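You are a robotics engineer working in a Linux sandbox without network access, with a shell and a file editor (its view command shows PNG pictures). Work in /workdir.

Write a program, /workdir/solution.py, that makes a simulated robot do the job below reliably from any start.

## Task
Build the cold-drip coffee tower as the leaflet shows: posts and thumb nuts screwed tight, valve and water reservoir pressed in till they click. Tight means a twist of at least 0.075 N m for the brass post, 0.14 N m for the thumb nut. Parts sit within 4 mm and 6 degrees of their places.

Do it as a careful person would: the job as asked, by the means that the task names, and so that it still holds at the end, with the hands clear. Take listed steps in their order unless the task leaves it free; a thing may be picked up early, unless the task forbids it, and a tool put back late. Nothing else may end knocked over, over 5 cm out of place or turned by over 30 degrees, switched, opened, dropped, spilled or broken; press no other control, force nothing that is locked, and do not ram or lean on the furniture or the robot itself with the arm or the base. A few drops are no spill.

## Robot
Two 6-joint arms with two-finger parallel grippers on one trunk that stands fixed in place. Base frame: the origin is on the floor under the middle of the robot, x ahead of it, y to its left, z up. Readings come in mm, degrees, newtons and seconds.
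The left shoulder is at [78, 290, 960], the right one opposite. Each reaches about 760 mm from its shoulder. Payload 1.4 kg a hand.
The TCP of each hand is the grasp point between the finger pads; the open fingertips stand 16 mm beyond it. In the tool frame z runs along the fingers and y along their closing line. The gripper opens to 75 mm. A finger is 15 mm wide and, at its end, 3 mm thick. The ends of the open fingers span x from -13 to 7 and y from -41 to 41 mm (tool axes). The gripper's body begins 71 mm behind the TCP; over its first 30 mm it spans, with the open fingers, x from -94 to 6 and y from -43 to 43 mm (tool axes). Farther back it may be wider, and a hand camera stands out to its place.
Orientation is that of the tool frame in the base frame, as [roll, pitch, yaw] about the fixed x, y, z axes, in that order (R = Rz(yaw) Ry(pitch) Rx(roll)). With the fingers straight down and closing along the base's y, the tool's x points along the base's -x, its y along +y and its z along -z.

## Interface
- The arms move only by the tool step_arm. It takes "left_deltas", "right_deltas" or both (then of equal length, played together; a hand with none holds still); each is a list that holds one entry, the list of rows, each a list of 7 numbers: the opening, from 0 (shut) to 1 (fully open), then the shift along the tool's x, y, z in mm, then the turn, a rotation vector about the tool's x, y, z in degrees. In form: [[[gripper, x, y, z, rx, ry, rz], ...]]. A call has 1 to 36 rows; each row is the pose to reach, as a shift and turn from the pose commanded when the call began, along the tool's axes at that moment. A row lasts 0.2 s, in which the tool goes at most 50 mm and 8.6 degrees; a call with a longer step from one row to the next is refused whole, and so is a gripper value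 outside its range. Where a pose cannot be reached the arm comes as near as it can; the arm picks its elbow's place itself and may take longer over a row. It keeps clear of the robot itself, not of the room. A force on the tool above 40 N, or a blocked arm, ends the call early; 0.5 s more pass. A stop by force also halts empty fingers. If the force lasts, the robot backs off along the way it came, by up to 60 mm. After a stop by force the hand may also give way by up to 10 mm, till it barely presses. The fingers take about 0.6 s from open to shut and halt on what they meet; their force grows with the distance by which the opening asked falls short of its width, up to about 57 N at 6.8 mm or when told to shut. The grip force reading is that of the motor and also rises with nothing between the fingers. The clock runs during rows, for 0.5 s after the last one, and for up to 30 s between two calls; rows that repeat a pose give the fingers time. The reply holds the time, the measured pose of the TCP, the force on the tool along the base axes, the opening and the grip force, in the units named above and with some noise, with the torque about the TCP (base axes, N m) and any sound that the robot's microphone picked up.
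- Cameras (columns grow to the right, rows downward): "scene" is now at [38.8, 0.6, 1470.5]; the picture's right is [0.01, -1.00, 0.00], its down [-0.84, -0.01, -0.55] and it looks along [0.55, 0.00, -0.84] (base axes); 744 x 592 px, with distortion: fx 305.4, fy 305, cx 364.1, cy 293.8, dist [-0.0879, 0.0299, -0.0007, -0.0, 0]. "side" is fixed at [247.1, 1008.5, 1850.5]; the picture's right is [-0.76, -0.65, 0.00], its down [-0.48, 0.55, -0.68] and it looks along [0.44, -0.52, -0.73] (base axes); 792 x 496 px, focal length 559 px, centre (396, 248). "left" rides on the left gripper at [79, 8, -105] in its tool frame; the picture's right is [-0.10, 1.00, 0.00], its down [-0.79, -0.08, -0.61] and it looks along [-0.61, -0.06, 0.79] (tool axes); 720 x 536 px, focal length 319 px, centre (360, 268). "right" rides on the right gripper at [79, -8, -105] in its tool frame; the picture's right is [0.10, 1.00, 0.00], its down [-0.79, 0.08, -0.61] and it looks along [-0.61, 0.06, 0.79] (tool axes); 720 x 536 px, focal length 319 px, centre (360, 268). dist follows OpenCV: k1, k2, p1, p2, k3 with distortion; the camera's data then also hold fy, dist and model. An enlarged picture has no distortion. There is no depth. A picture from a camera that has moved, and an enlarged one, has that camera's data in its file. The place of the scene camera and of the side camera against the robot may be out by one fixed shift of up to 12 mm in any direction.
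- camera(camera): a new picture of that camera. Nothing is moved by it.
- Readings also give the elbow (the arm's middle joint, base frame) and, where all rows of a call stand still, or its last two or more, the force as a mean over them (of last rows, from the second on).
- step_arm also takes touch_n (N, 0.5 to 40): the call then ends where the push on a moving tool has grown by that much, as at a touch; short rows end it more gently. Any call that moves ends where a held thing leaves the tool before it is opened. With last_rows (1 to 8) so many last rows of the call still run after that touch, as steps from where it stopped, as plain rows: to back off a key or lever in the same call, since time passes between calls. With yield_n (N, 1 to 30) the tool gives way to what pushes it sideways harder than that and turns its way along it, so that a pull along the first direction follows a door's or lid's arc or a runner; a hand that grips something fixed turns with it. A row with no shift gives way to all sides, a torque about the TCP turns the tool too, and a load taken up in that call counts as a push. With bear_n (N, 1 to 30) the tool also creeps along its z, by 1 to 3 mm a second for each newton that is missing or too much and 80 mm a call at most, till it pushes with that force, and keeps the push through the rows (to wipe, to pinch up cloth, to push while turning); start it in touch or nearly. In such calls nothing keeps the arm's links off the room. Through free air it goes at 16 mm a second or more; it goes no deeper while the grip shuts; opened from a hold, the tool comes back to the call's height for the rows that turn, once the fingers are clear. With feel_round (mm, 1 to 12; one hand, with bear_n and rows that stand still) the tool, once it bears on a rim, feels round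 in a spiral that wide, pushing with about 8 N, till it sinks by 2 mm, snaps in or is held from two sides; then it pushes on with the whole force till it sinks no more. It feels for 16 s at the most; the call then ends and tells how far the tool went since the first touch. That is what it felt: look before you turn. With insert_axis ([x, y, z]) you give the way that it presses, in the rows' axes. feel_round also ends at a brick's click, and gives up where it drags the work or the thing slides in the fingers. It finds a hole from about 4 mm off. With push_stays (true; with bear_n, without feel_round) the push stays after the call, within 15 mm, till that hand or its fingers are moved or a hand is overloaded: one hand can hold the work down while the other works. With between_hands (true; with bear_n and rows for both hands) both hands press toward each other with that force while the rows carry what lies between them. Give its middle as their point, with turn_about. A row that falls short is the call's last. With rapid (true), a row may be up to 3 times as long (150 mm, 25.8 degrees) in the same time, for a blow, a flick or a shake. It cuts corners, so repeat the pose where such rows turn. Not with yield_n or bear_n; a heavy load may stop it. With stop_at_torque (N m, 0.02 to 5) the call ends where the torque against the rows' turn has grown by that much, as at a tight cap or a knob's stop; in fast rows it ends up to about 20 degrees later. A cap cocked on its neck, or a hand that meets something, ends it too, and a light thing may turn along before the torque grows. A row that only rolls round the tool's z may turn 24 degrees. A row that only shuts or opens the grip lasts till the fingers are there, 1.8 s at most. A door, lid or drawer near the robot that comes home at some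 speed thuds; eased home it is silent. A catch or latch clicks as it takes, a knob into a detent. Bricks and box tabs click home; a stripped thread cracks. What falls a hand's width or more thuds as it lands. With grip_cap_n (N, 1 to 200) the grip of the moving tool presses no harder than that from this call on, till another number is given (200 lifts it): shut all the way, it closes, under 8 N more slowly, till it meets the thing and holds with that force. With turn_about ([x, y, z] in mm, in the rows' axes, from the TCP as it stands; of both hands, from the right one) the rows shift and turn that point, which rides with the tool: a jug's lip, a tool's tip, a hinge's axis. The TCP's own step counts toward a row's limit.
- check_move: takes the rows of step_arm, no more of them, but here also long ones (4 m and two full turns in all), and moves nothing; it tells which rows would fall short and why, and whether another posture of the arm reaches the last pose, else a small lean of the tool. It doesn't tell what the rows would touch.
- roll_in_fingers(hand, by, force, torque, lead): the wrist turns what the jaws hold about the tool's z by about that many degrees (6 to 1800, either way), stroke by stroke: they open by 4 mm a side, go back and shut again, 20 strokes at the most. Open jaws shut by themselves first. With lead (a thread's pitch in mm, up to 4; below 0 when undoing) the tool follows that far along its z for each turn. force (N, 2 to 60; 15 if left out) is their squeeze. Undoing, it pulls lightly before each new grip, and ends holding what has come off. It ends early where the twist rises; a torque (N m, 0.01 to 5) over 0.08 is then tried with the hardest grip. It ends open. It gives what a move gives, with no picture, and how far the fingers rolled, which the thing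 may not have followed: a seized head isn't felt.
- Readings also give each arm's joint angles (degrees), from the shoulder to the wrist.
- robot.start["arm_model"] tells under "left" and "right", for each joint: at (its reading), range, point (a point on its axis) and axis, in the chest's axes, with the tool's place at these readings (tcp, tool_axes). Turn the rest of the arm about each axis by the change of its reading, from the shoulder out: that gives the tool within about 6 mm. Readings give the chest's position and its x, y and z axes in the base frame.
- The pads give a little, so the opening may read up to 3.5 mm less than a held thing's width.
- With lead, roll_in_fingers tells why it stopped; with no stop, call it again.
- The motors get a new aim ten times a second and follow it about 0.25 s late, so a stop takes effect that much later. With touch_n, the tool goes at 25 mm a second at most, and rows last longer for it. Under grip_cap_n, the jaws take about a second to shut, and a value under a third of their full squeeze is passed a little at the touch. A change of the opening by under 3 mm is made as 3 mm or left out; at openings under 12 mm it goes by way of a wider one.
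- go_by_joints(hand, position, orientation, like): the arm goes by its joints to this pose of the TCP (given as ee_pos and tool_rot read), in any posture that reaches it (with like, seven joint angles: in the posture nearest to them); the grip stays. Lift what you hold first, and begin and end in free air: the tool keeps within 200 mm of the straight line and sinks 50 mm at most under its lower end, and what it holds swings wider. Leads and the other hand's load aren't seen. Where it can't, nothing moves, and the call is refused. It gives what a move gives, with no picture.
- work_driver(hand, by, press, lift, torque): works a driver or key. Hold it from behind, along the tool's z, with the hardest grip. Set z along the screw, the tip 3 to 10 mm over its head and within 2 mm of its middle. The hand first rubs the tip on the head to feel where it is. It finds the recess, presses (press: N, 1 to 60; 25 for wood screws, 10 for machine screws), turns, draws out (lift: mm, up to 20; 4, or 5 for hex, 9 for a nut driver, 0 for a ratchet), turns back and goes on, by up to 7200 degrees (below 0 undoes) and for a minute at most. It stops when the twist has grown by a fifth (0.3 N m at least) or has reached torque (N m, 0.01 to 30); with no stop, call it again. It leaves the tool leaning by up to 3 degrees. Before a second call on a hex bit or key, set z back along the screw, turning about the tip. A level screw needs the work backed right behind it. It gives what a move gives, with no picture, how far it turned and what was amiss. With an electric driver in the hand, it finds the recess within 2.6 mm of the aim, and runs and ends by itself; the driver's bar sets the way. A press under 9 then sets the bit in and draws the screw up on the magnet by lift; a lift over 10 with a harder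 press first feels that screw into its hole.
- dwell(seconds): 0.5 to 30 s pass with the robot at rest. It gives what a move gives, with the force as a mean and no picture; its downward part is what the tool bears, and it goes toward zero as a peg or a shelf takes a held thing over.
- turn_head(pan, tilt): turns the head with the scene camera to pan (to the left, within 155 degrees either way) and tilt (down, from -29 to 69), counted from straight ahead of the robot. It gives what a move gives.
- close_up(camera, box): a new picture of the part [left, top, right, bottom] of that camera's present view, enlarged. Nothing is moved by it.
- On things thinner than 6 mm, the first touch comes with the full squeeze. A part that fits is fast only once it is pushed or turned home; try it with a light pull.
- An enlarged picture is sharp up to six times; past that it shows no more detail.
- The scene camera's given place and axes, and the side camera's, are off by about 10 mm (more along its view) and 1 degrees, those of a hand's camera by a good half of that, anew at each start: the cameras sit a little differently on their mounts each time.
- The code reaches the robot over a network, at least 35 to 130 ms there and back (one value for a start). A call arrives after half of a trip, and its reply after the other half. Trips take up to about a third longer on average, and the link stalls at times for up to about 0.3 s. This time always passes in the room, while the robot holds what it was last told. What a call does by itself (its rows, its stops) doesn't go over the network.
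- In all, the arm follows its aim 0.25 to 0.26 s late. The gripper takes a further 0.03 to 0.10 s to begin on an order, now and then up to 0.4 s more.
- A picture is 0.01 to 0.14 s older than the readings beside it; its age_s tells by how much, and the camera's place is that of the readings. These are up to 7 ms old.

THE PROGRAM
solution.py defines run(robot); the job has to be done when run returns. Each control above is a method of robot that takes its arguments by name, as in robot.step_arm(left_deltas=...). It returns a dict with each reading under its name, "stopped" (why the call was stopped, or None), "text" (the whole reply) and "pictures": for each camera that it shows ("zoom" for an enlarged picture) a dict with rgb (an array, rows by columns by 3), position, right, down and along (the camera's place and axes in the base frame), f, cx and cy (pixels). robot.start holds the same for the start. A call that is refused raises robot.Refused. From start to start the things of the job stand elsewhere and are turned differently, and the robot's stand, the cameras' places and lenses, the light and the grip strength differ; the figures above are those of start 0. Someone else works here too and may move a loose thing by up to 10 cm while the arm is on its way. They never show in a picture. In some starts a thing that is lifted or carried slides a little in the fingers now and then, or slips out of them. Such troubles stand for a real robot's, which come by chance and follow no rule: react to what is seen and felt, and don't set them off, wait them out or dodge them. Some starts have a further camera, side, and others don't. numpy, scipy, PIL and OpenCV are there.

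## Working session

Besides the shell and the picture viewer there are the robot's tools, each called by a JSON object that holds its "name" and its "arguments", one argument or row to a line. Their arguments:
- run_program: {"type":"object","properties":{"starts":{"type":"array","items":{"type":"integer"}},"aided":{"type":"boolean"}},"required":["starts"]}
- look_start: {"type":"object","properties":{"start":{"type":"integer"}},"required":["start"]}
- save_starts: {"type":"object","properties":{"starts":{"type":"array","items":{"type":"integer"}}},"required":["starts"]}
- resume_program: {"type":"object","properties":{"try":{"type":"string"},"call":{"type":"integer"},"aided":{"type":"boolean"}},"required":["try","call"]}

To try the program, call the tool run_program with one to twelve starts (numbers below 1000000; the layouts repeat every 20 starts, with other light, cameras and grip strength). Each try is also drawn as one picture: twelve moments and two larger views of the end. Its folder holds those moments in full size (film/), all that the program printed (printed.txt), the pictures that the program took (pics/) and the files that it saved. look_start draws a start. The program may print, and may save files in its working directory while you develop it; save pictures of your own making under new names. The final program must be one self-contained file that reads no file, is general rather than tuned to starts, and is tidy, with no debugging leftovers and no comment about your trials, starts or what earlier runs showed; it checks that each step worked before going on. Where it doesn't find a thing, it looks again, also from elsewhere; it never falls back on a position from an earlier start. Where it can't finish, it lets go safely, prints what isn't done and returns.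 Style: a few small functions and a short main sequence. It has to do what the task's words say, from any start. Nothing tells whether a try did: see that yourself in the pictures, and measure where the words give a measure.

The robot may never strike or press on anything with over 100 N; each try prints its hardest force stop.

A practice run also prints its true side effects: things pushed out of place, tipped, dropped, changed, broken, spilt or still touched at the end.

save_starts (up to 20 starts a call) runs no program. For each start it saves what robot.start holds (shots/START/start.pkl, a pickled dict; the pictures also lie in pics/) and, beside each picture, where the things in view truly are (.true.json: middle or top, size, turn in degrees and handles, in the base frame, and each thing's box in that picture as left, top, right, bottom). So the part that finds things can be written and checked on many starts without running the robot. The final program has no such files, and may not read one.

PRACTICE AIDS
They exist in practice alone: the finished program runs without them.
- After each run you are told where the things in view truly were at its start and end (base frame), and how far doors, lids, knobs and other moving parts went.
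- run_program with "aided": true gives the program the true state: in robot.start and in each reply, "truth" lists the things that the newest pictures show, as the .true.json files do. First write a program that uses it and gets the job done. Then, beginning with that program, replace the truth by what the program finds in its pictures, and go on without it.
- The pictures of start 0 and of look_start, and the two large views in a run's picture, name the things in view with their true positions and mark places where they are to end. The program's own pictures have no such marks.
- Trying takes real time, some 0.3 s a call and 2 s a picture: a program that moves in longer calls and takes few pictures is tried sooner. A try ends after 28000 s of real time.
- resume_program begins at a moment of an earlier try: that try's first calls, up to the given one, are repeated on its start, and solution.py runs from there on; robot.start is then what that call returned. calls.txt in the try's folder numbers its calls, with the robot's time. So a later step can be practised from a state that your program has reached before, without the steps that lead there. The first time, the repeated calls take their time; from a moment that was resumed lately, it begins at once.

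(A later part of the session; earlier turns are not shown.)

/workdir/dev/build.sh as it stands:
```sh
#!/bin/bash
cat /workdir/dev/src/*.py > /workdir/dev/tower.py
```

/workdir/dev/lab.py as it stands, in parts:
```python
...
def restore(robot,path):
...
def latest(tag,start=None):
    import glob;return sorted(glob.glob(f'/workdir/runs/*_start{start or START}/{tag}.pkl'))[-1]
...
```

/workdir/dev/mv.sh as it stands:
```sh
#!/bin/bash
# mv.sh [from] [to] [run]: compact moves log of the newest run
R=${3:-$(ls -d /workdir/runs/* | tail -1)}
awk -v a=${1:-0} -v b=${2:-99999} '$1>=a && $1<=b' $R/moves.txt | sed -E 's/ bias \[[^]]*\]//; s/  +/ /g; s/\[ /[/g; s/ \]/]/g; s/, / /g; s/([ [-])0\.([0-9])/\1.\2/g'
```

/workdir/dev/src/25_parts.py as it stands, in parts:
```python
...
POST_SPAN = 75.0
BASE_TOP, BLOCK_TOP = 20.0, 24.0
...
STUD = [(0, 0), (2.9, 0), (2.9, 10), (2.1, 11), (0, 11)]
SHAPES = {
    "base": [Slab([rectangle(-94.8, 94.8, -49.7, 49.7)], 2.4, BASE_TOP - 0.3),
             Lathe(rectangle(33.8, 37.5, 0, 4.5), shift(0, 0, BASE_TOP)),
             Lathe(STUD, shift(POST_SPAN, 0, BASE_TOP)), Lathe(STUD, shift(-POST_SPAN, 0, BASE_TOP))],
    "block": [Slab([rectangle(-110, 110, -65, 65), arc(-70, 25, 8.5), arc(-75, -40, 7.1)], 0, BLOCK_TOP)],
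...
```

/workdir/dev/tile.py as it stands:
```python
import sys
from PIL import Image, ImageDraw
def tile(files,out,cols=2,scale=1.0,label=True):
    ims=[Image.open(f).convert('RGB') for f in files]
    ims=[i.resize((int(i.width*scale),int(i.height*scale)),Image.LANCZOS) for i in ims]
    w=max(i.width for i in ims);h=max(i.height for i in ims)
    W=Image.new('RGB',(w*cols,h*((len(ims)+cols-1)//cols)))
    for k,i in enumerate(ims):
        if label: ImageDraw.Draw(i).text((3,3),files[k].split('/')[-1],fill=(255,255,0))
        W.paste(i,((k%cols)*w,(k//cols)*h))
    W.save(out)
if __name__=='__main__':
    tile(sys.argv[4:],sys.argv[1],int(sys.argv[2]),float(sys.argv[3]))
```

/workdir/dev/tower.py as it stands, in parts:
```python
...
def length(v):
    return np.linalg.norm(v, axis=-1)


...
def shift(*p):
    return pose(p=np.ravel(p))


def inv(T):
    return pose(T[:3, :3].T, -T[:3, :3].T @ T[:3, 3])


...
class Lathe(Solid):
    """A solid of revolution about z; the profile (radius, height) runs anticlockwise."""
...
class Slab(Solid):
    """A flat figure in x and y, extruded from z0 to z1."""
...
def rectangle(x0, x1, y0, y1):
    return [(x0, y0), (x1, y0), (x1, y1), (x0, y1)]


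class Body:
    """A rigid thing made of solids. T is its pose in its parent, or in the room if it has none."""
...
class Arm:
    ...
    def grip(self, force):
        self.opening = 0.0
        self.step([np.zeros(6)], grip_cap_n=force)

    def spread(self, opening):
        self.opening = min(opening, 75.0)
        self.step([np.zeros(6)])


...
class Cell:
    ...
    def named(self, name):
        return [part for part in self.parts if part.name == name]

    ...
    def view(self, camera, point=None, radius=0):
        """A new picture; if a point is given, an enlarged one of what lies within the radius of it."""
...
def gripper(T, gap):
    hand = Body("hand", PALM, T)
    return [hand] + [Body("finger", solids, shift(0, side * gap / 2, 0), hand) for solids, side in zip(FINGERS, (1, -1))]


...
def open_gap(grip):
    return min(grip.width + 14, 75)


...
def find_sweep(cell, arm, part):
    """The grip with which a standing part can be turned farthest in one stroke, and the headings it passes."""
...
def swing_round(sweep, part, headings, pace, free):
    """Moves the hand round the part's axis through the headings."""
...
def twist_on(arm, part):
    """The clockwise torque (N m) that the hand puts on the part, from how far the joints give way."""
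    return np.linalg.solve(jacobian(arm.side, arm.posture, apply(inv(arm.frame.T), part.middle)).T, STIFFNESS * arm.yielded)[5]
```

{"name": "run_program", "arguments": {
  "starts": [1,10],
  "aided": true
}}

```text
start 1: the program ran to its end; ended at 351 s after 222 calls; force stops 0; side effects: dt base is still touched; picture: runs/017_start1/film.png
truly, at the start (base frame, mm): drip tower base middle [531.0, 13.0, 755.0], turned -94.0 degrees; wide-holed shelf middle [425.0, 25.0, 746.0], turned -93.0 degrees; narrow-holed shelf middle [312.0, 40.0, 746.0], turned -107.0 degrees; coffee flask middle [484.0, 310.0, 777.0], turned 1.0 degrees; amber brewing chamber middle [358.0, 214.0, 773.0], turned 158.0 degrees; steel filter middle [270.0, -121.0, 759.0], turned 68.0 degrees; drip spreader middle [548.0, 205.0, 749.0], turned 18.0 degrees; reservoir cover middle [345.0, 306.0, 754.0], turned -22.0 degrees; brass post middle [529.0, -246.0, 876.0], turned -96.0 degrees; thumb nut middle [455.0, -228.0, 776.0], turned -96.0 degrees; brass post middle [522.0, -310.0, 876.0], turned -96.0 degrees; thumb nut middle [448.0, -293.0, 776.0], turned -96.0 degrees; drip valve middle [342.0, -115.0, 756.0], turned -46.0 degrees; water reservoir middle [528.0, -155.0, 792.0], turned -96.0 degrees; parts block middle [496.0, -222.0, 757.0], turned -96.0 degrees
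truly, at the end (base frame, mm): drip tower base middle [531.0, 13.0, 755.0], turned -94.0 degrees; wide-holed shelf middle [425.0, 25.0, 746.0], turned -93.0 degrees; narrow-holed shelf middle [312.0, 40.0, 746.0], turned -107.0 degrees; coffee flask middle [484.0, 310.0, 777.0], turned 1.0 degrees; amber brewing chamber middle [358.0, 214.0, 773.0], turned 158.0 degrees; steel filter middle [270.0, -121.0, 759.0], turned 68.0 degrees; drip spreader middle [548.0, 205.0, 749.0], turned 18.0 degrees; reservoir cover middle [345.0, 306.0, 754.0], turned -22.0 degrees; brass post middle [537.0, 88.0, 872.0], turned -67.0 degrees; thumb nut middle [455.0, -228.0, 776.0], turned -96.0 degrees; brass post middle [522.0, -310.0, 876.0], turned -96.0 degrees; thumb nut middle [448.0, -293.0, 776.0], turned -96.0 degrees; drip valve middle [342.0, -115.0, 756.0], turned -46.0 degrees; water reservoir middle [528.0, -155.0, 792.0], turned -96.0 degrees; parts block middle [496.0, -222.0, 757.0], turned -96.0 degrees; leaflet middle [747.0, 137.0, 873.0], turned -98.0 degrees
== cal: call 36 t=60.3 wall=59
== stand: call 77 t=122.6 wall=132
== ready: call 102 t=154.4 wall=174
[ 42 -90] 11
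0 tw 0.11 0.29 h 5.3 [531.2  13.3] -94.4 876.0 164.0
1 tw 0.06 0.38 h 5.4 [531.3  13.3] -94.3 875.0 33.0
2 tw 0.12 -5.30 h 5.1 [531.3  13.3] -94.3 875.0 -99.0
3 tw 0.04 -1.19 h 5.0 [531.3  13.3] -94.2 875.0 129.0
4 tw -0.00 2.02 h 4.4 [531.3  13.3] -94.3 874.0 -2.0
5 tw 0.05 -4.91 h 4.0 [531.2  13.3] -94.3 874.0 -133.0
6 tw 0.16 -2.21 h 3.6 [531.3  13.3] -94.3 874.0 97.0
7 tw 0.19 -3.84 h 3.3 [531.4  13.3] -94.2 873.0 -35.0
8 tw 0.07 -4.07 h 3.0 [531.4  13.3] -94.2 873.0 -166.0
9 tw 0.08 -6.78 h 2.4 [531.3  13.3] -94.3 872.0 62.0
10 tw 0.08 -1.26 h 2.0 [531.4  13.3] -94.3 872.0 -57.0
11 tw 0.16 -6.46 h 2.0 [531.4  13.3] -94.2 872.0 -61.0
12 tw 0.17 -2.92 h 2.0 [531.4  13.3] -94.3 872.0 -67.0
13 tw 0.12 -4.82 h 2.0 [531.5  13.3] -94.3 872.0 -67.0
14 tw 0.13 -5.25 h 1.9 [531.5  13.3] -94.3 872.0 -67.0
== turned: call 222 t=350.3 wall=451

start 10: the program ran to its end; ended at 318 s after 209 calls; force stops 0; side effects: dt base is still touched; picture: runs/017_start10/film.png
truly, at the start (base frame, mm): drip tower base middle [640.0, -126.0, 755.0], turned -103.0 degrees; wide-holed shelf middle [502.0, -95.0, 746.0], turned -87.0 degrees; narrow-holed shelf middle [391.0, -98.0, 746.0], turned 80.0 degrees; coffee flask middle [698.0, 104.0, 777.0], turned -93.0 degrees; amber brewing chamber middle [576.0, 163.0, 773.0], turned 67.0 degrees; steel filter middle [431.0, -290.0, 759.0], turned -96.0 degrees; drip spreader middle [485.0, 62.0, 749.0], turned 157.0 degrees; reservoir cover middle [408.0, 124.0, 754.0], turned 0.0 degrees; brass post middle [573.0, -420.0, 876.0], turned -92.0 degrees; thumb nut middle [499.0, -407.0, 776.0], turned -92.0 degrees; brass post middle [571.0, -484.0, 876.0], turned -92.0 degrees; thumb nut middle [496.0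, -472.0, 776.0], turned -92.0 degrees; drip valve middle [362.0, -293.0, 756.0], turned 31.0 degrees; water reservoir middle [513.0, -235.0, 769.0], turned -99.0 degrees; menu stand middle [507.0, 449.0, 1006.0], turned -108.0 degrees; parts block middle [539.0, -398.0, 757.0], turned -92.0 degrees
truly, at the end (base frame, mm): drip tower base middle [640.0, -126.0, 755.0], turned -103.0 degrees; wide-holed shelf middle [502.0, -95.0, 746.0], turned -87.0 degrees; narrow-holed shelf middle [391.0, -98.0, 746.0], turned 80.0 degrees; coffee flask middle [698.0, 104.0, 777.0], turned -93.0 degrees; amber brewing chamber middle [576.0, 163.0, 773.0], turned 67.0 degrees; steel filter middle [431.0, -290.0, 759.0], turned -96.0 degrees; drip spreader middle [485.0, 62.0, 749.0], turned 157.0 degrees; reservoir cover middle [408.0, 124.0, 754.0], turned 0.0 degrees; brass post middle [656.0, -53.0, 872.0], turned -58.0 degrees; thumb nut middle [499.0, -407.0, 776.0], turned -92.0 degrees; brass post middle [571.0, -484.0, 876.0], turned -92.0 degrees; thumb nut middle [496.0, -472.0, 776.0], turned -92.0 degrees; drip valve middle [362.0, -293.0, 756.0], turned 31.0 degrees; water reservoir middle [513.0, -235.0, 769.0], turned -99.0 degrees; leaflet middle [829.0, -55.0, 873.0], turned -99.0 degrees; parts block middle [539.0, -398.0, 757.0], turned -92.0 degrees
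== cal: call 36 t=59.3 wall=58
== stand: call 64 t=102.8 wall=106
== ready: call 89 t=134.7 wall=146
[ 18 -78] 11
0 tw 0.15 -0.93 h 4.1 [ 640.4 -125.9] -102.7 876.0 -158.0
1 tw 0.10 1.19 h 3.9 [ 640.4 -125.9] -102.7 876.0 106.0
2 tw 0.06 -5.27 h 3.9 [ 640.4 -125.9] -102.7 875.0 10.0
3 tw 0.14 -6.14 h 3.9 [ 640.4 -125.9] -102.7 875.0 -86.0
4 tw 0.05 2.99 h 3.9 [ 640.4 -125.9] -102.7 875.0 178.0
5 tw 0.18 -1.24 h 3.9 [ 640.4 -125.9] -102.7 875.0 83.0
6 tw 0.02 -0.97 h 3.7 [ 640.4 -125.9] -102.7 874.0 -13.0
7 tw 0.11 -0.42 h 3.7 [ 640.5 -125.9] -102.7 874.0 -109.0
8 tw 0.04 0.55 h 3.7 [ 640.4 -126. ] -102.7 874.0 155.0
9 tw -0.00 5.10 h 3.5 [ 640.4 -125.9] -102.7 873.0 60.0
10 tw 0.06 2.51 h 3.5 [ 640.4 -125.9] -102.7 873.0 -36.0
11 tw 0.11 -0.25 h 3.7 [ 640.4 -125.9] -102.7 873.0 -133.0
12 tw 0.09 2.52 h 3.7 [ 640.5 -125.9] -102.8 873.0 132.0
13 tw 0.13 0.84 h 3.6 [ 640.5 -125.9] -102.8 872.0 36.0
14 tw 0.06 1.67 h 3.7 [ 640.4 -125.9] -102.7 872.0 -58.0
== turned: call 209 t=318.0 wall=423
```

```bash
cd /workdir/dev; ./mv.sh 119 136 ../runs/017_start1 | grep -v 'LOOK\|##' ; cat > exp1.py <<'E'
from lab import *
@guarded
def run(robot):
    cell=restore(robot,latest('turned'));p=cell.named('post')[0];a=cell.arms[0];sw=find_sweep(cell,a,p);H=sw.headings;m=len(H)//2
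    print(H[[0,-1]],sw.grip.width)
    swing_round(sw,p,H[:m-4],70,True)
    for k,F in enumerate((25,25,35,35,45,45,57,57,57)):
        a.grip(F);f=robot.last['left_finger_force']
        swing_round(sw,p,H[m-5:m+1],25,False);t1=twist_on(a,p);swing_round(sw,p,H[m:m+3],25,False);t2=twist_on(a,p);txt=robot.last['text']
        a.spread(open_gap(sw.grip));swing_round(sw,p,H[m-5:m+3][::-1],70,True);cell.view(cell.head,p.middle,130)
        t=min((t for t in robot.truth if t['name']=='brass post'),key=lambda t:length(t['centre']-p.middle))
        print(F,f,'tw %.2f %.2f'%(t1,t2),t['centre'],t['yaw'])
    print(txt[-200:],list(robot.last))
E
```

```text
119 183.1 l 1 p [536.6 87.6 936.1] lag [.27 1.37 -1.83 1.17 .6 .46] ++-+++ gap 10.2 25.2 F [-1.61 1.5 -.18] [-.04 -.02 -.06]
120 186.1 l 12 p [536.3 88.9 936.8] lag [-.3 -1.05 .57 -.55 -.71 -.57] --+--- gap 10.2 25.4 F [1.8 .0 .1] [-.02 .0 .01]
121 189.1 l 12 p [537.6 89.6 936.2] lag [-.32 .56 -.19 -.09 -.73 -.19] -+-+-- gap 10.2 26.3 F [-3.0 .5 .2] [-.02 -.06 .02]
122 190.0 l 1 p [537.7 89.9 936.2] lag [-.28 .57 -.19 -.09 -.73 -.19] -+-+-- gap 25.2 .0 F [-2.12 .17 -.62] [.03 .0 -.02]
123 193.4 l 14 p [537. 86.8 936.7] lag [.23 .87 -.8 .59 .47 .4] ++-+++ gap 25.2 .1 F [-1.7 2.3 -.6] [-.03 .0 -.02]
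127 196.0 l 1 p [536. 87.1 936.5] lag [.22 .57 -.28 .01 .37 .19] ++-+++ gap 10.2 24.5 F [-1.51 1.49 -.2] [-.15 -.13 -.01]
128 199.1 l 12 p [535.3 88.9 937.1] lag [-.27 -.88 .5 -.73 -.44 -.36] --+--- gap 10.2 25.3 F [1.3 .0 .5] [.01 .06 .08]
129 202.1 l 12 p [536.8 90.2 936.4] lag [-.32 1.17 -1.15 .48 -.88 -.43] -+-+-- gap 10.2 24.6 F [-2.5 -.4 -1.2] [-.03 .06 .0]
130 203.0 l 1 p [537.9 89.9 935.9] lag [-.27 .34 .24 -.42 -.7 -.03] -+-+-- gap 25.2 .0 F [-3.44 .08 -.81] [.02 .0 .04]
131 206.7 l 15 p [535.9 87.4 935.8] lag [.23 1.01 -1.14 .5 .41 .15] ++-+++ gap 25.2 .0 F [-.2 1.2 -.5] [.01 .02 .01]
135 209.2 l 1 p [536. 86.6 935.2] lag [.14 .58 -.38 -.13 .31 .15] ++-+++ gap 10.2 25.4 F [-1.9 2.06 -.38] [-.07 -.11 -.02]
136 212.3 l 12 p [535.2 89.2 935.8] lag [-.23 -.93 .33 -.56 -.37 -.25] --+--- gap 10.2 25.8 F [1.7 -1.9 .3] [.0 .02 .0]
```

{"name": "resume_program", "arguments": {
  "try": "017_start1",
  "call": 222,
  "aided": true
}}

```text
start 1: the program ran to its end; ended at 433 s after 55 calls; force stops 0; side effects: dt base is still touched; picture: runs/018_start1/film.png
truly, at the start (base frame, mm): drip tower base middle [531.0, 13.0, 755.0], turned -94.0 degrees; wide-holed shelf middle [425.0, 25.0, 746.0], turned -93.0 degrees; narrow-holed shelf middle [312.0, 40.0, 746.0], turned -107.0 degrees; coffee flask middle [484.0, 310.0, 777.0], turned 1.0 degrees; amber brewing chamber middle [358.0, 214.0, 773.0], turned 158.0 degrees; steel filter middle [270.0, -121.0, 759.0], turned 68.0 degrees; drip spreader middle [548.0, 205.0, 749.0], turned 18.0 degrees; reservoir cover middle [345.0, 306.0, 754.0], turned -22.0 degrees; brass post middle [529.0, -246.0, 876.0], turned -96.0 degrees; thumb nut middle [455.0, -228.0, 776.0], turned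 -96.0 degrees; brass post middle [522.0, -310.0, 876.0], turned -96.0 degrees; thumb nut middle [448.0, -293.0, 776.0], turned -96.0 degrees; drip valve middle [342.0, -115.0, 756.0], turned -46.0 degrees; water reservoir middle [528.0, -155.0, 792.0], turned -96.0 degrees; parts block middle [496.0, -222.0, 757.0], turned -96.0 degrees
truly, at the end (base frame, mm): drip tower base middle [531.0, 13.0, 755.0], turned -94.0 degrees; wide-holed shelf middle [425.0, 25.0, 746.0], turned -93.0 degrees; narrow-holed shelf middle [312.0, 40.0, 746.0], turned -107.0 degrees; coffee flask middle [484.0, 310.0, 777.0], turned 1.0 degrees; amber brewing chamber middle [358.0, 214.0, 773.0], turned 158.0 degrees; steel filter middle [270.0, -121.0, 759.0], turned 68.0 degrees; drip spreader middle [548.0, 205.0, 749.0], turned 18.0 degrees; reservoir cover middle [345.0, 306.0, 754.0], turned -22.0 degrees; brass post middle [537.0, 88.0, 872.0], turned -67.0 degrees; thumb nut middle [455.0, -228.0, 776.0], turned -96.0 degrees; brass post middle [522.0, -310.0, 876.0], turned -96.0 degrees; thumb nut middle [448.0, -293.0, 776.0], turned -96.0 degrees; drip valve middle [342.0, -115.0, 756.0], turned -46.0 degrees; water reservoir middle [528.0, -155.0, 792.0], turned -96.0 degrees; parts block middle [496.0, -222.0, 757.0], turned -96.0 degrees; leaflet middle [747.0, 137.0, 873.0], turned -98.0 degrees
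[ 42 -90] 11
25 26.5 tw 0.09 -0.39 [537.0, 88.0, 872.0] -67.0
25 27.4 tw 0.02 -0.19 [537.0, 88.0, 872.0] -67.0
35 32.7 tw 0.03 -0.18 [537.0, 88.0, 872.0] -67.0
35 30.9 tw 0.21 0.02 [537.0, 88.0, 872.0] -67.0
45 40.5 tw 0.08 0.05 [537.0, 88.0, 872.0] -67.0
45 42.0 tw 0.26 0.10 [537.0, 88.0, 872.0] -67.0
57 54.1 tw 0.21 0.18 [537.0, 88.0, 872.0] -67.0
57 53.8 tw 0.24 -0.03 [537.0, 88.0, 872.0] -67.0
57 53.7 tw 0.22 -0.01 [537.0, 88.0, 872.0] -67.0
1]
left joints allow a turn about the tool's z of: [100.0, -130.0]
chest position: [-0.0, 0.0, 960.1]
chest axes: [[1.0, 0.0, 0.0002], [0.0, 1.0, 0.0], [-0.0002, 0.0, 1.0]]
head pan, tilt: [6.9, 57.6] ['stopped', 'text', '4.94 times; it has an f, cx and cy of its own', 'truth', 'pictures']
```

```bash
cd /workdir/dev
ls ../runs/017_start10/v00[45]* ../runs/017_start10/v0209*; python tile.py /workdir/pics/a.png 3 0.8 ../runs/017_start10/v0053* ../runs/017_start10/v0209*; grep '##' ../runs/017_start1/moves.txt | head -5| cut -d' ' -f4- | tr '\n' ';';grep '##' ../runs/017_start10/moves.txt | head -3| cut -d' ' -f4- | tr '\n' ';'
```

```text
../runs/017_start10/v0049l2.jpg
../runs/017_start10/v0049r0.jpg
../runs/017_start10/v0049s1.jpg
../runs/017_start10/v0054l2.jpg
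../runs/017_start10/v0054r0.jpg
../runs/017_start10/v0054s1.jpg
../runs/017_start10/v0209l0.jpg
../runs/017_start10/v0209r2.jpg
../runs/017_start10/v0209s1.jpg
aside 1.8 height 17.1 turned 0.3;aside 2.9 height 13.1 turned 0.3;aside 1.5 height 12.4 turned 0.3;aside 0.3 height 4.3 turned 0.1;aside 0.2 height 5.3 turned 0.1;aside 0.9 height 16.3 turned 0.2;aside 0.5 height 4.4 turned 0.1;aside 0.6 height 4.1 turned 0.2;Traceback (most recent call last):
  File "/workdir/dev/tile.py", line 13, in <module>
    tile(sys.argv[4:],sys.argv[1],int(sys.argv[2]),float(sys.argv[3]))
    ~~~~^^^^^^^^^^^^^^^^^^^^^^^^^^^^^^^^^^^^^^^^^^^^^^^^^^^^^^^^^^^^^^
  File "/workdir/dev/tile.py", line 4, in tile
    ims=[Image.open(f).convert('RGB') for f in files]
         ~~~~~~~~~~^^^
    fp = builtins.open(filename, "rb")
FileNotFoundError: [Errno 2] No such file or directory: '../runs/017_start10/v0053*'
```

View /workdir/pics/a.png

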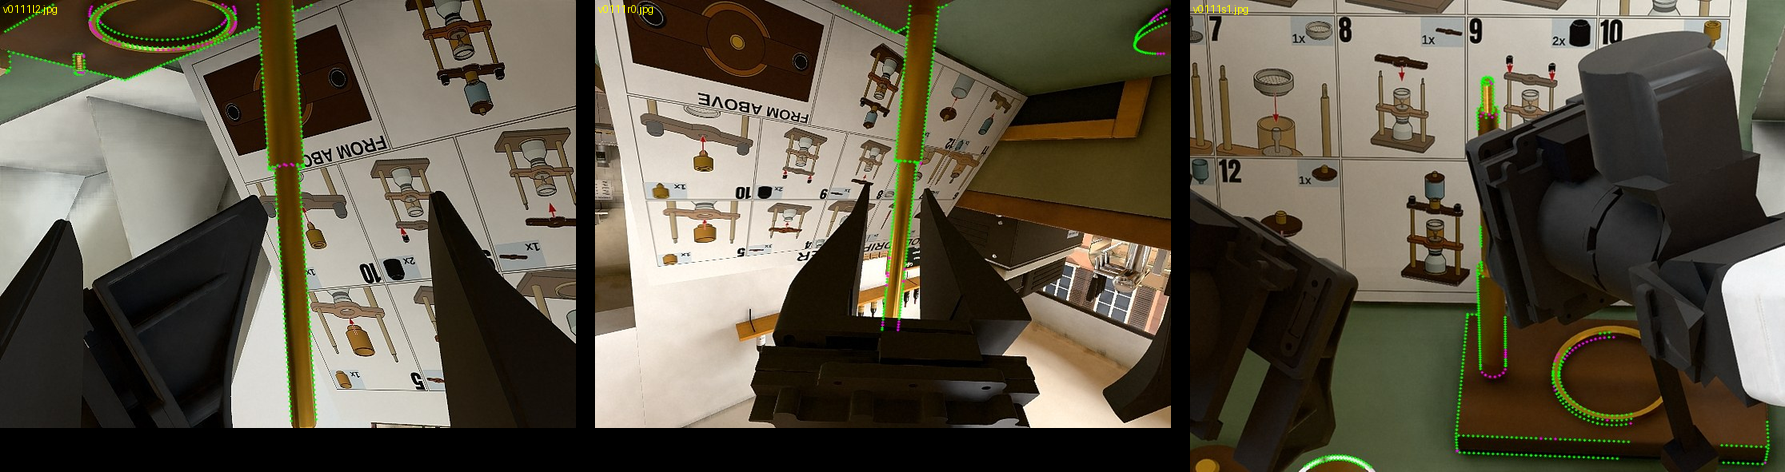

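```bash
cd /workdir/dev; python tile.py /workdir/pics/a.png 3 0.75 ../runs/017_start10/v0049* ../runs/017_start10/v0209*
```

```text
(no output)
```

View /workdir/pics/a.png

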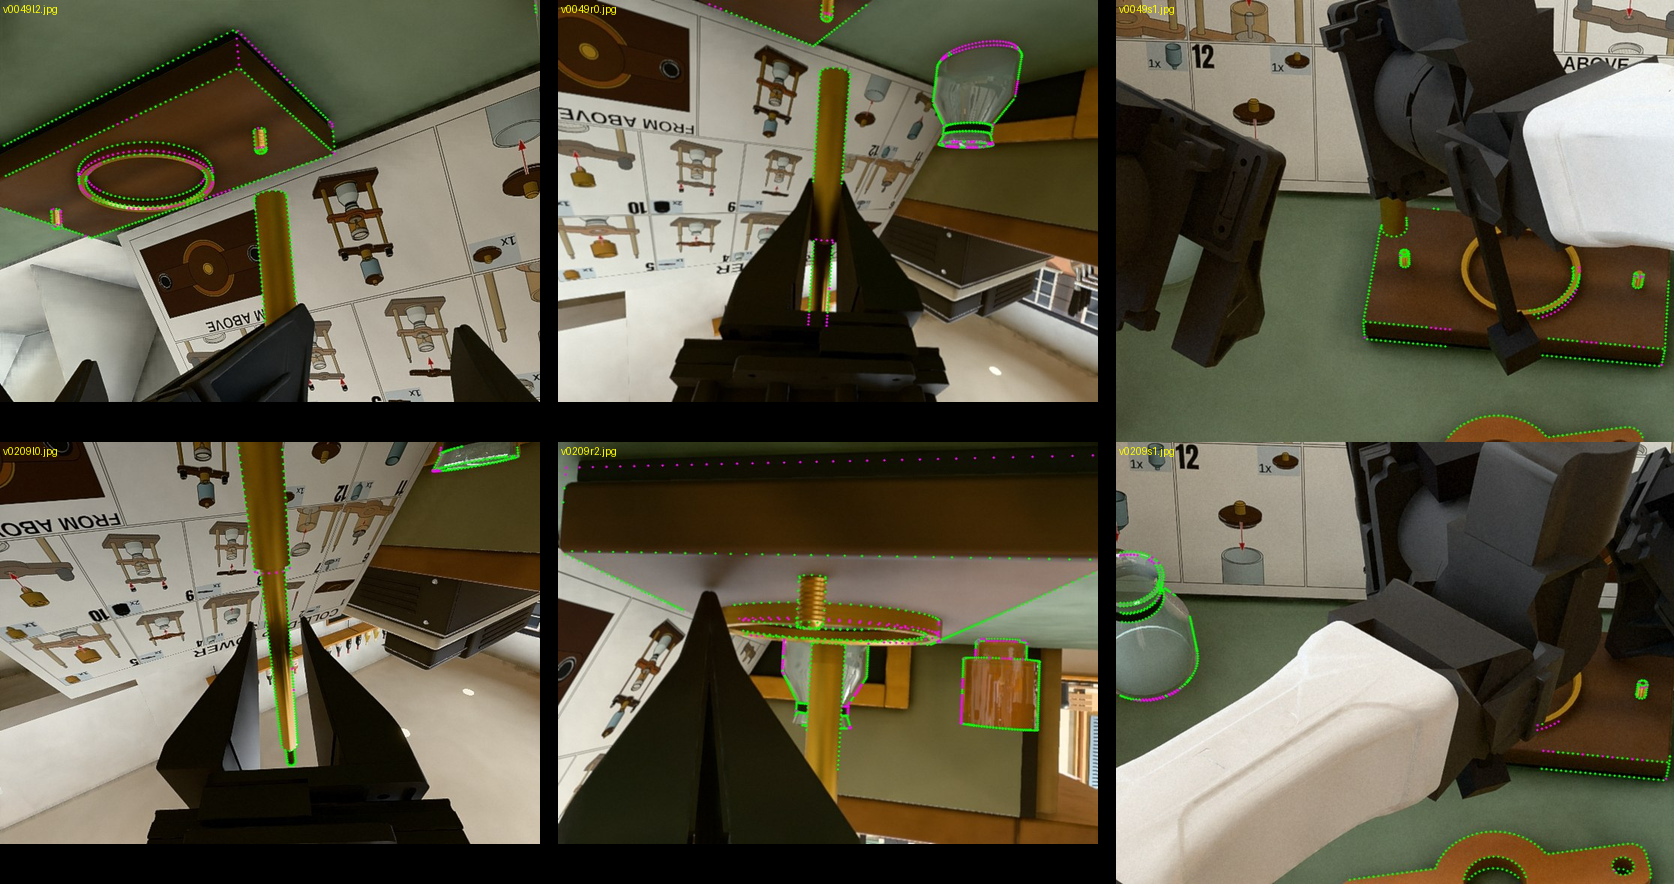

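```bash
cd /workdir/dev; ls ../runs/017_start10/pics | tail -4; python - <<'E'
import cv2,numpy as np,glob
F=sorted(glob.glob('/workdir/runs/017_start10/pics/*.png'))
a=cv2.imread(F[-1]);F=sorted(glob.glob('/workdir/runs/017_start1/pics/*.png'));b=cv2.imread(F[-1])
g=lambda a:(255*(a/255.)**.5).astype(np.uint8)[::-1,::-1]
cv2.imwrite('/workdir/pics/a.png',np.hstack([g(a[:330]),g(b[:330])]))
E
```

```text
243_zoom.json
243_zoom.png
244_zoom.json
244_zoom.png
```

View /workdir/pics/a.png

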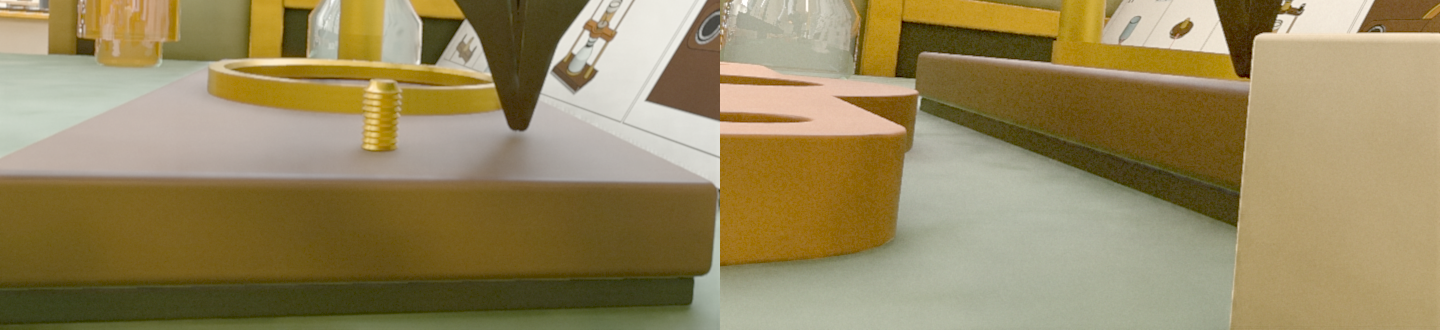

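```bash
cd /workdir/dev; export OMP_NUM_THREADS=1 OPENBLAS_NUM_THREADS=1; cat ba.py | head -60
```

```text
from dv import *
import tower
def fields(name,P):
    """list of (key, displacement Nx3) for local points P"""
    S=SHAPES[name];own=np.argmin([np.abs(s.distance(apply(inv(s.at),P)))-(.15 if isinstance(s,Lathe) else 0) for s in S],0);out=[]
    for si,s in enumerate(S):
        Q=apply(inv(s.at),P);m=(own==si)[:,None]*1.
        if isinstance(s,Lathe):
            L=s.loops[0];rz=np.c_[length(Q[:,:2]),Q[:,2]];rad=unit(Q*[1,1,0])
            A,Bb=L,np.roll(L,-1,0);t=np.clip(((rz[:,None]-A)*(Bb-A)).sum(2)/((Bb-A)**2).sum(1),0,1)
            d=length(rz[:,None]-(A+t[...,None]*(Bb-A)));k=d.argmin(1);t=t[np.arange(len(k)),k]
            for j in range(len(L)):
                w=((k==j)*(1-t)+(k==(j-1)%len(L))*t)[:,None]*m
                out+=[((name,min(si,2),'r',L[j,0]),w*rad),((name,min(si,2),'z',L[j,1]),w*UP)]
            if si>=2: out.append(((name,2,'span',0),m*[np.sign(s.at[0,3]),0,0]))
        else:
            z0,z1=s.box[:,2];w=((Q[:,2]-z0)/(z1-z0))[:,None]
            out+=[((name,si,'z',z1),m*w*UP),((name,si,'z',z0),m*(1-w)*UP)]
            rest=m.copy()
            for li,l in enumerate(s.loops[1:]):
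                c=(l.max(0)+l.min(0))/2;r=np.ptp(l[:,0])/2;h=m*(length(Q[:,:2]-c)<r+1)[:,None];rest-=h
                out+=[((name,f'hole{li}','r',round(r,2)),h*unit(np.c_[Q[:,:2]-c,0*Q[:,0]])),((name,f'hole{li}','x',round(c[0],1)),h*[1,0,0]),((name,f'hole{li}','y',round(c[1],1)),h*[0,1,0])]
            X,Y=s.box[1,:2]
            out.append(((name,si,'x',X),rest*(abs(Q[:,:1])>X-(9 if 'shelf' in name else .1))*np.sign(Q[:,:1])*[1,0,0]))
            if 'shelf' in name:
                disc=(length(Q[:,:2])<Y+.1)[:,None]
                out+=[((name,si,'disc',round(Y)),rest*disc*unit(Q*[1,1,0])),((name,si,'hw',15),rest*~disc*np.sign(Q[:,1:2])*[0,1,0])]
            else: out.append(((name,si,'y',Y),rest*(abs(Q[:,1:2])>Y-.1)*np.sign(Q[:,1:2])*[0,1,0]))
    return out
if __name__=='__main__':
  keys={};HS=np.zeros((400,400));bS=np.zeros(400)
  for run in BLOCKS:
    D,_=load(run);out,Bs,camT=pickle.load(open(f'cal_{run}.pkl','rb'))
    B=[Body(n,SHAPES[n],T) for n,T in Bs];cam=Body('cam',T=camT)
    V=[(View(pic(d),cam),B) for d in D if d['tag'] in NAME]
    U={cam:Unknown(cam,[10,10,10,1,1,1])}
    for b in B: U[b]=Unknown(b,[.7,.7,.1,.1,.1,.7] if b.T[2,2]>.5 else [1,1,.3,.1,.1,5],b.middle)
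    for o in out:
        hand=Body('hand',gripper_solids(75),o['C']@inv(o['mount']));c=Body('c',T=o['mount'],parent=hand);o['c']=c
        V.append((View(pic(D[o['i']]),c),B+[hand]));U[hand]=Unknown(hand,[5,5,5,1,1,1])
    ix={b:np.arange(6)+6*i for i,b in enumerate(U)};N=6*len(U)
    for it in range(2):
        O=[o for o in (Outline(v,b,oth) for v,oth in V for b in B) if len(o)>10]
        for o in O: o.match_each(2)
        for sl in (1.5,1,.7):
            H=np.zeros((N+400,N+400));g=np.zeros(N+400);H[:N,:N]=np.eye(N);g[:N]=np.concatenate([u.value for u in U.values()])
            last=it==1 and sl==.7
            for o in O:
                p,e,t=o.errors(sl);G=o.gradient(p);cb=o.view.camera.chain()[-1]
                J=[U[o.body].jacobian(o,p,G),U[cb].jacobian(o,p,G)];I=[*ix[o.body],*ix[cb]]
                if last:
                    F={}
                    for k,f in fields(o.body.name,o.local): F[k]=F.get(k,0)+(f@o.body.world[:3,:3].T*G).sum(1)
                    for k,f in F.items(): J.append(f[:,None]);I.append(N+keys.setdefault(k,len(keys)))
                J=np.hstack(J);W=J.T*t/(.25*o.scale**2+1)*np.minimum(1,o.scale/1.5)**2;H[np.ix_(I,I)]+=W@J;g[I]+=W@e
            for u,c in zip(U.values(),np.linalg.solve(H[:N,:N],-g[:N]).reshape(-1,6)): u.step(c)
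    X=np.linalg.solve(H[:N,:N],np.c_[H[:N,N:],g[:N]]);HS+=H[N:,N:]-H[N:,:N]@X[:,:-1];bS+=g[N:]-H[N:,:N]@X[:,-1]
    for o in out: o['C']=o.pop('c').world
    pickle.dump((out,[(b.name,b.T) for b in B],cam.T),open(f'cal_{run}.pkl','wb'))
    del V,O
```

```bash
cd /workdir/dev; export OMP_NUM_THREADS=1 OPENBLAS_NUM_THREADS=1
python - <<'E'
s=open('src/25_parts.py').read()
s=s.replace('''[Slab([rectangle(-94.8, 94.8, -49.7, 49.7)], 2.4, BASE_TOP - 0.3),
             Lathe(rectangle(33.8, 37.5, 0, 4.5), shift(0, 0, BASE_TOP)),
             Lathe(STUD, shift(POST_SPAN, 0, BASE_TOP)), Lathe(STUD, shift(-POST_SPAN, 0, BASE_TOP))],''','''[Slab([rectangle(-94.8, 94.8, -49.7, 49.7)], 6, BASE_TOP - 0.3),
             Lathe(rectangle(33, 37, 0, 6), shift(0, 0, BASE_TOP)),
             Lathe(STUD, shift(POST_SPAN, 0, BASE_TOP)), Lathe(STUD, shift(-POST_SPAN, 0, BASE_TOP)),
             Slab([rectangle(-93, 93, -48, 48)], 0, 9)],''')
open('src/25_parts.py','w').write(s)
s=open('ba.py').read()
s=s.replace("hand=Body('hand',gripper_solids(75),o['C']@inv(o['mount']));","GR=gripper(o['C']@inv(o['mount']),75);hand=GR[0];").replace("B+[hand]","B+GR").replace("min(si,2)","(2 if si==3 else si)")
open('ba.py','w').write(s)
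E
./build.sh; python ba.py | cut -c1-420
```

```text
base 0z19.7>19.63 0z6>6.13 0x94.8>94.96 0y49.7>49.73 1r33>33.20 1z0>0.10 1r37>37.71 1z6>5.80 2z0>0.81 2r2.9>2.80 2z10>10.18 2r2.1>2.14 2z11>11.09 2span0>0.22 4z0>0.62 4x93>93.23 4y48>47.92
block 0z24>23.58 0z0>0.19 hole0r8.49>8.46 hole0x-70>-70.13 hole0y25>25.14 hole1r7.09>7.02 hole1x-75>-75.14 hole1y-40>-39.94 0x110>110.25 0y65>65.13
wide shelf 0z12>11.73 0z0>0.17 hole0r18.18>18.09 hole0x0>0.02 hole0y-0>0.10 hole1r6.19>6.10 hole1x75>75.24 hole1y-0>0.13 hole2r6.19>6.09 hole2x-75>-75.21 hole2y-0>0.14 0x90>90.11 0disc36>36.01 0hw15>14.98
narrow shelf 0z12>11.81 0z0>0.13 hole0r7.19>7.14 hole0x0>0.01 hole0y-0>-0.02 hole1r3.7>3.68 hole1x75>75.24 hole1y-0>-0.01 hole2r3.7>3.62 hole2x-75>-75.25 hole2y-0>0.01 0x90>90.11 0disc28>27.99 0hw15>14.96
post 0r7.9>7.78 0z88>88.67 0r5.5>5.37 0z204>204.22 0r2.9>2.85 0z223>223.15 0r2.1>2.08 0z224>224.02
flask 0z0>0.29 0r29.5>29.94 0r32>32.06 0z4>3.85 0z36>36.02 0r18.7>18.87 0z59>58.66 0r19.5>19.42 0z66>66.13 0r22>21.97 0z75>74.63 0r16.5>16.95
chamber 0z0>0.19 0r16>15.79 0r17.5>17.30 0z1.5>1.47 0z15>15.06 0r26>25.99 0z66>65.79 0r23>22.91 0z19>19.08
filter 0z0>-0.20 0r21.5>21.42 0z4>4.08 0r2.8>2.89 0z24>23.97 0r5.5>5.65 0z38>37.63
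spreader 0z0>0.45 0r21.3>21.56 0z7>6.74 0r27>27.07 0z19>18.80 0r23.4>23.31 0z9>9.55
nut 0r10.9>10.77 0z18>17.44 0r7>7.29 0z23.6>22.99
valve 0z0>0.08 0r2>1.96 0r6.5>6.42 0z8>7.94 0z22>21.88 0r16>15.88 0z48>48.07 0r9.5>9.68 0r8.2>8.35 0z46>46.33
reservoir 0z0>0.23 0r7.7>7.58 0z17>16.57 0r16.6>16.35 0r29>28.92 0z33>32.90 0z85>84.91 0r26>25.92 0z35>35.05
cover 0z0>0.42 0r24.5>24.99 0z7>6.99 0r30>29.99 0z12>11.84 0r8>7.84 0z27>26.71 0r6>6.03 0z29>29.05
```

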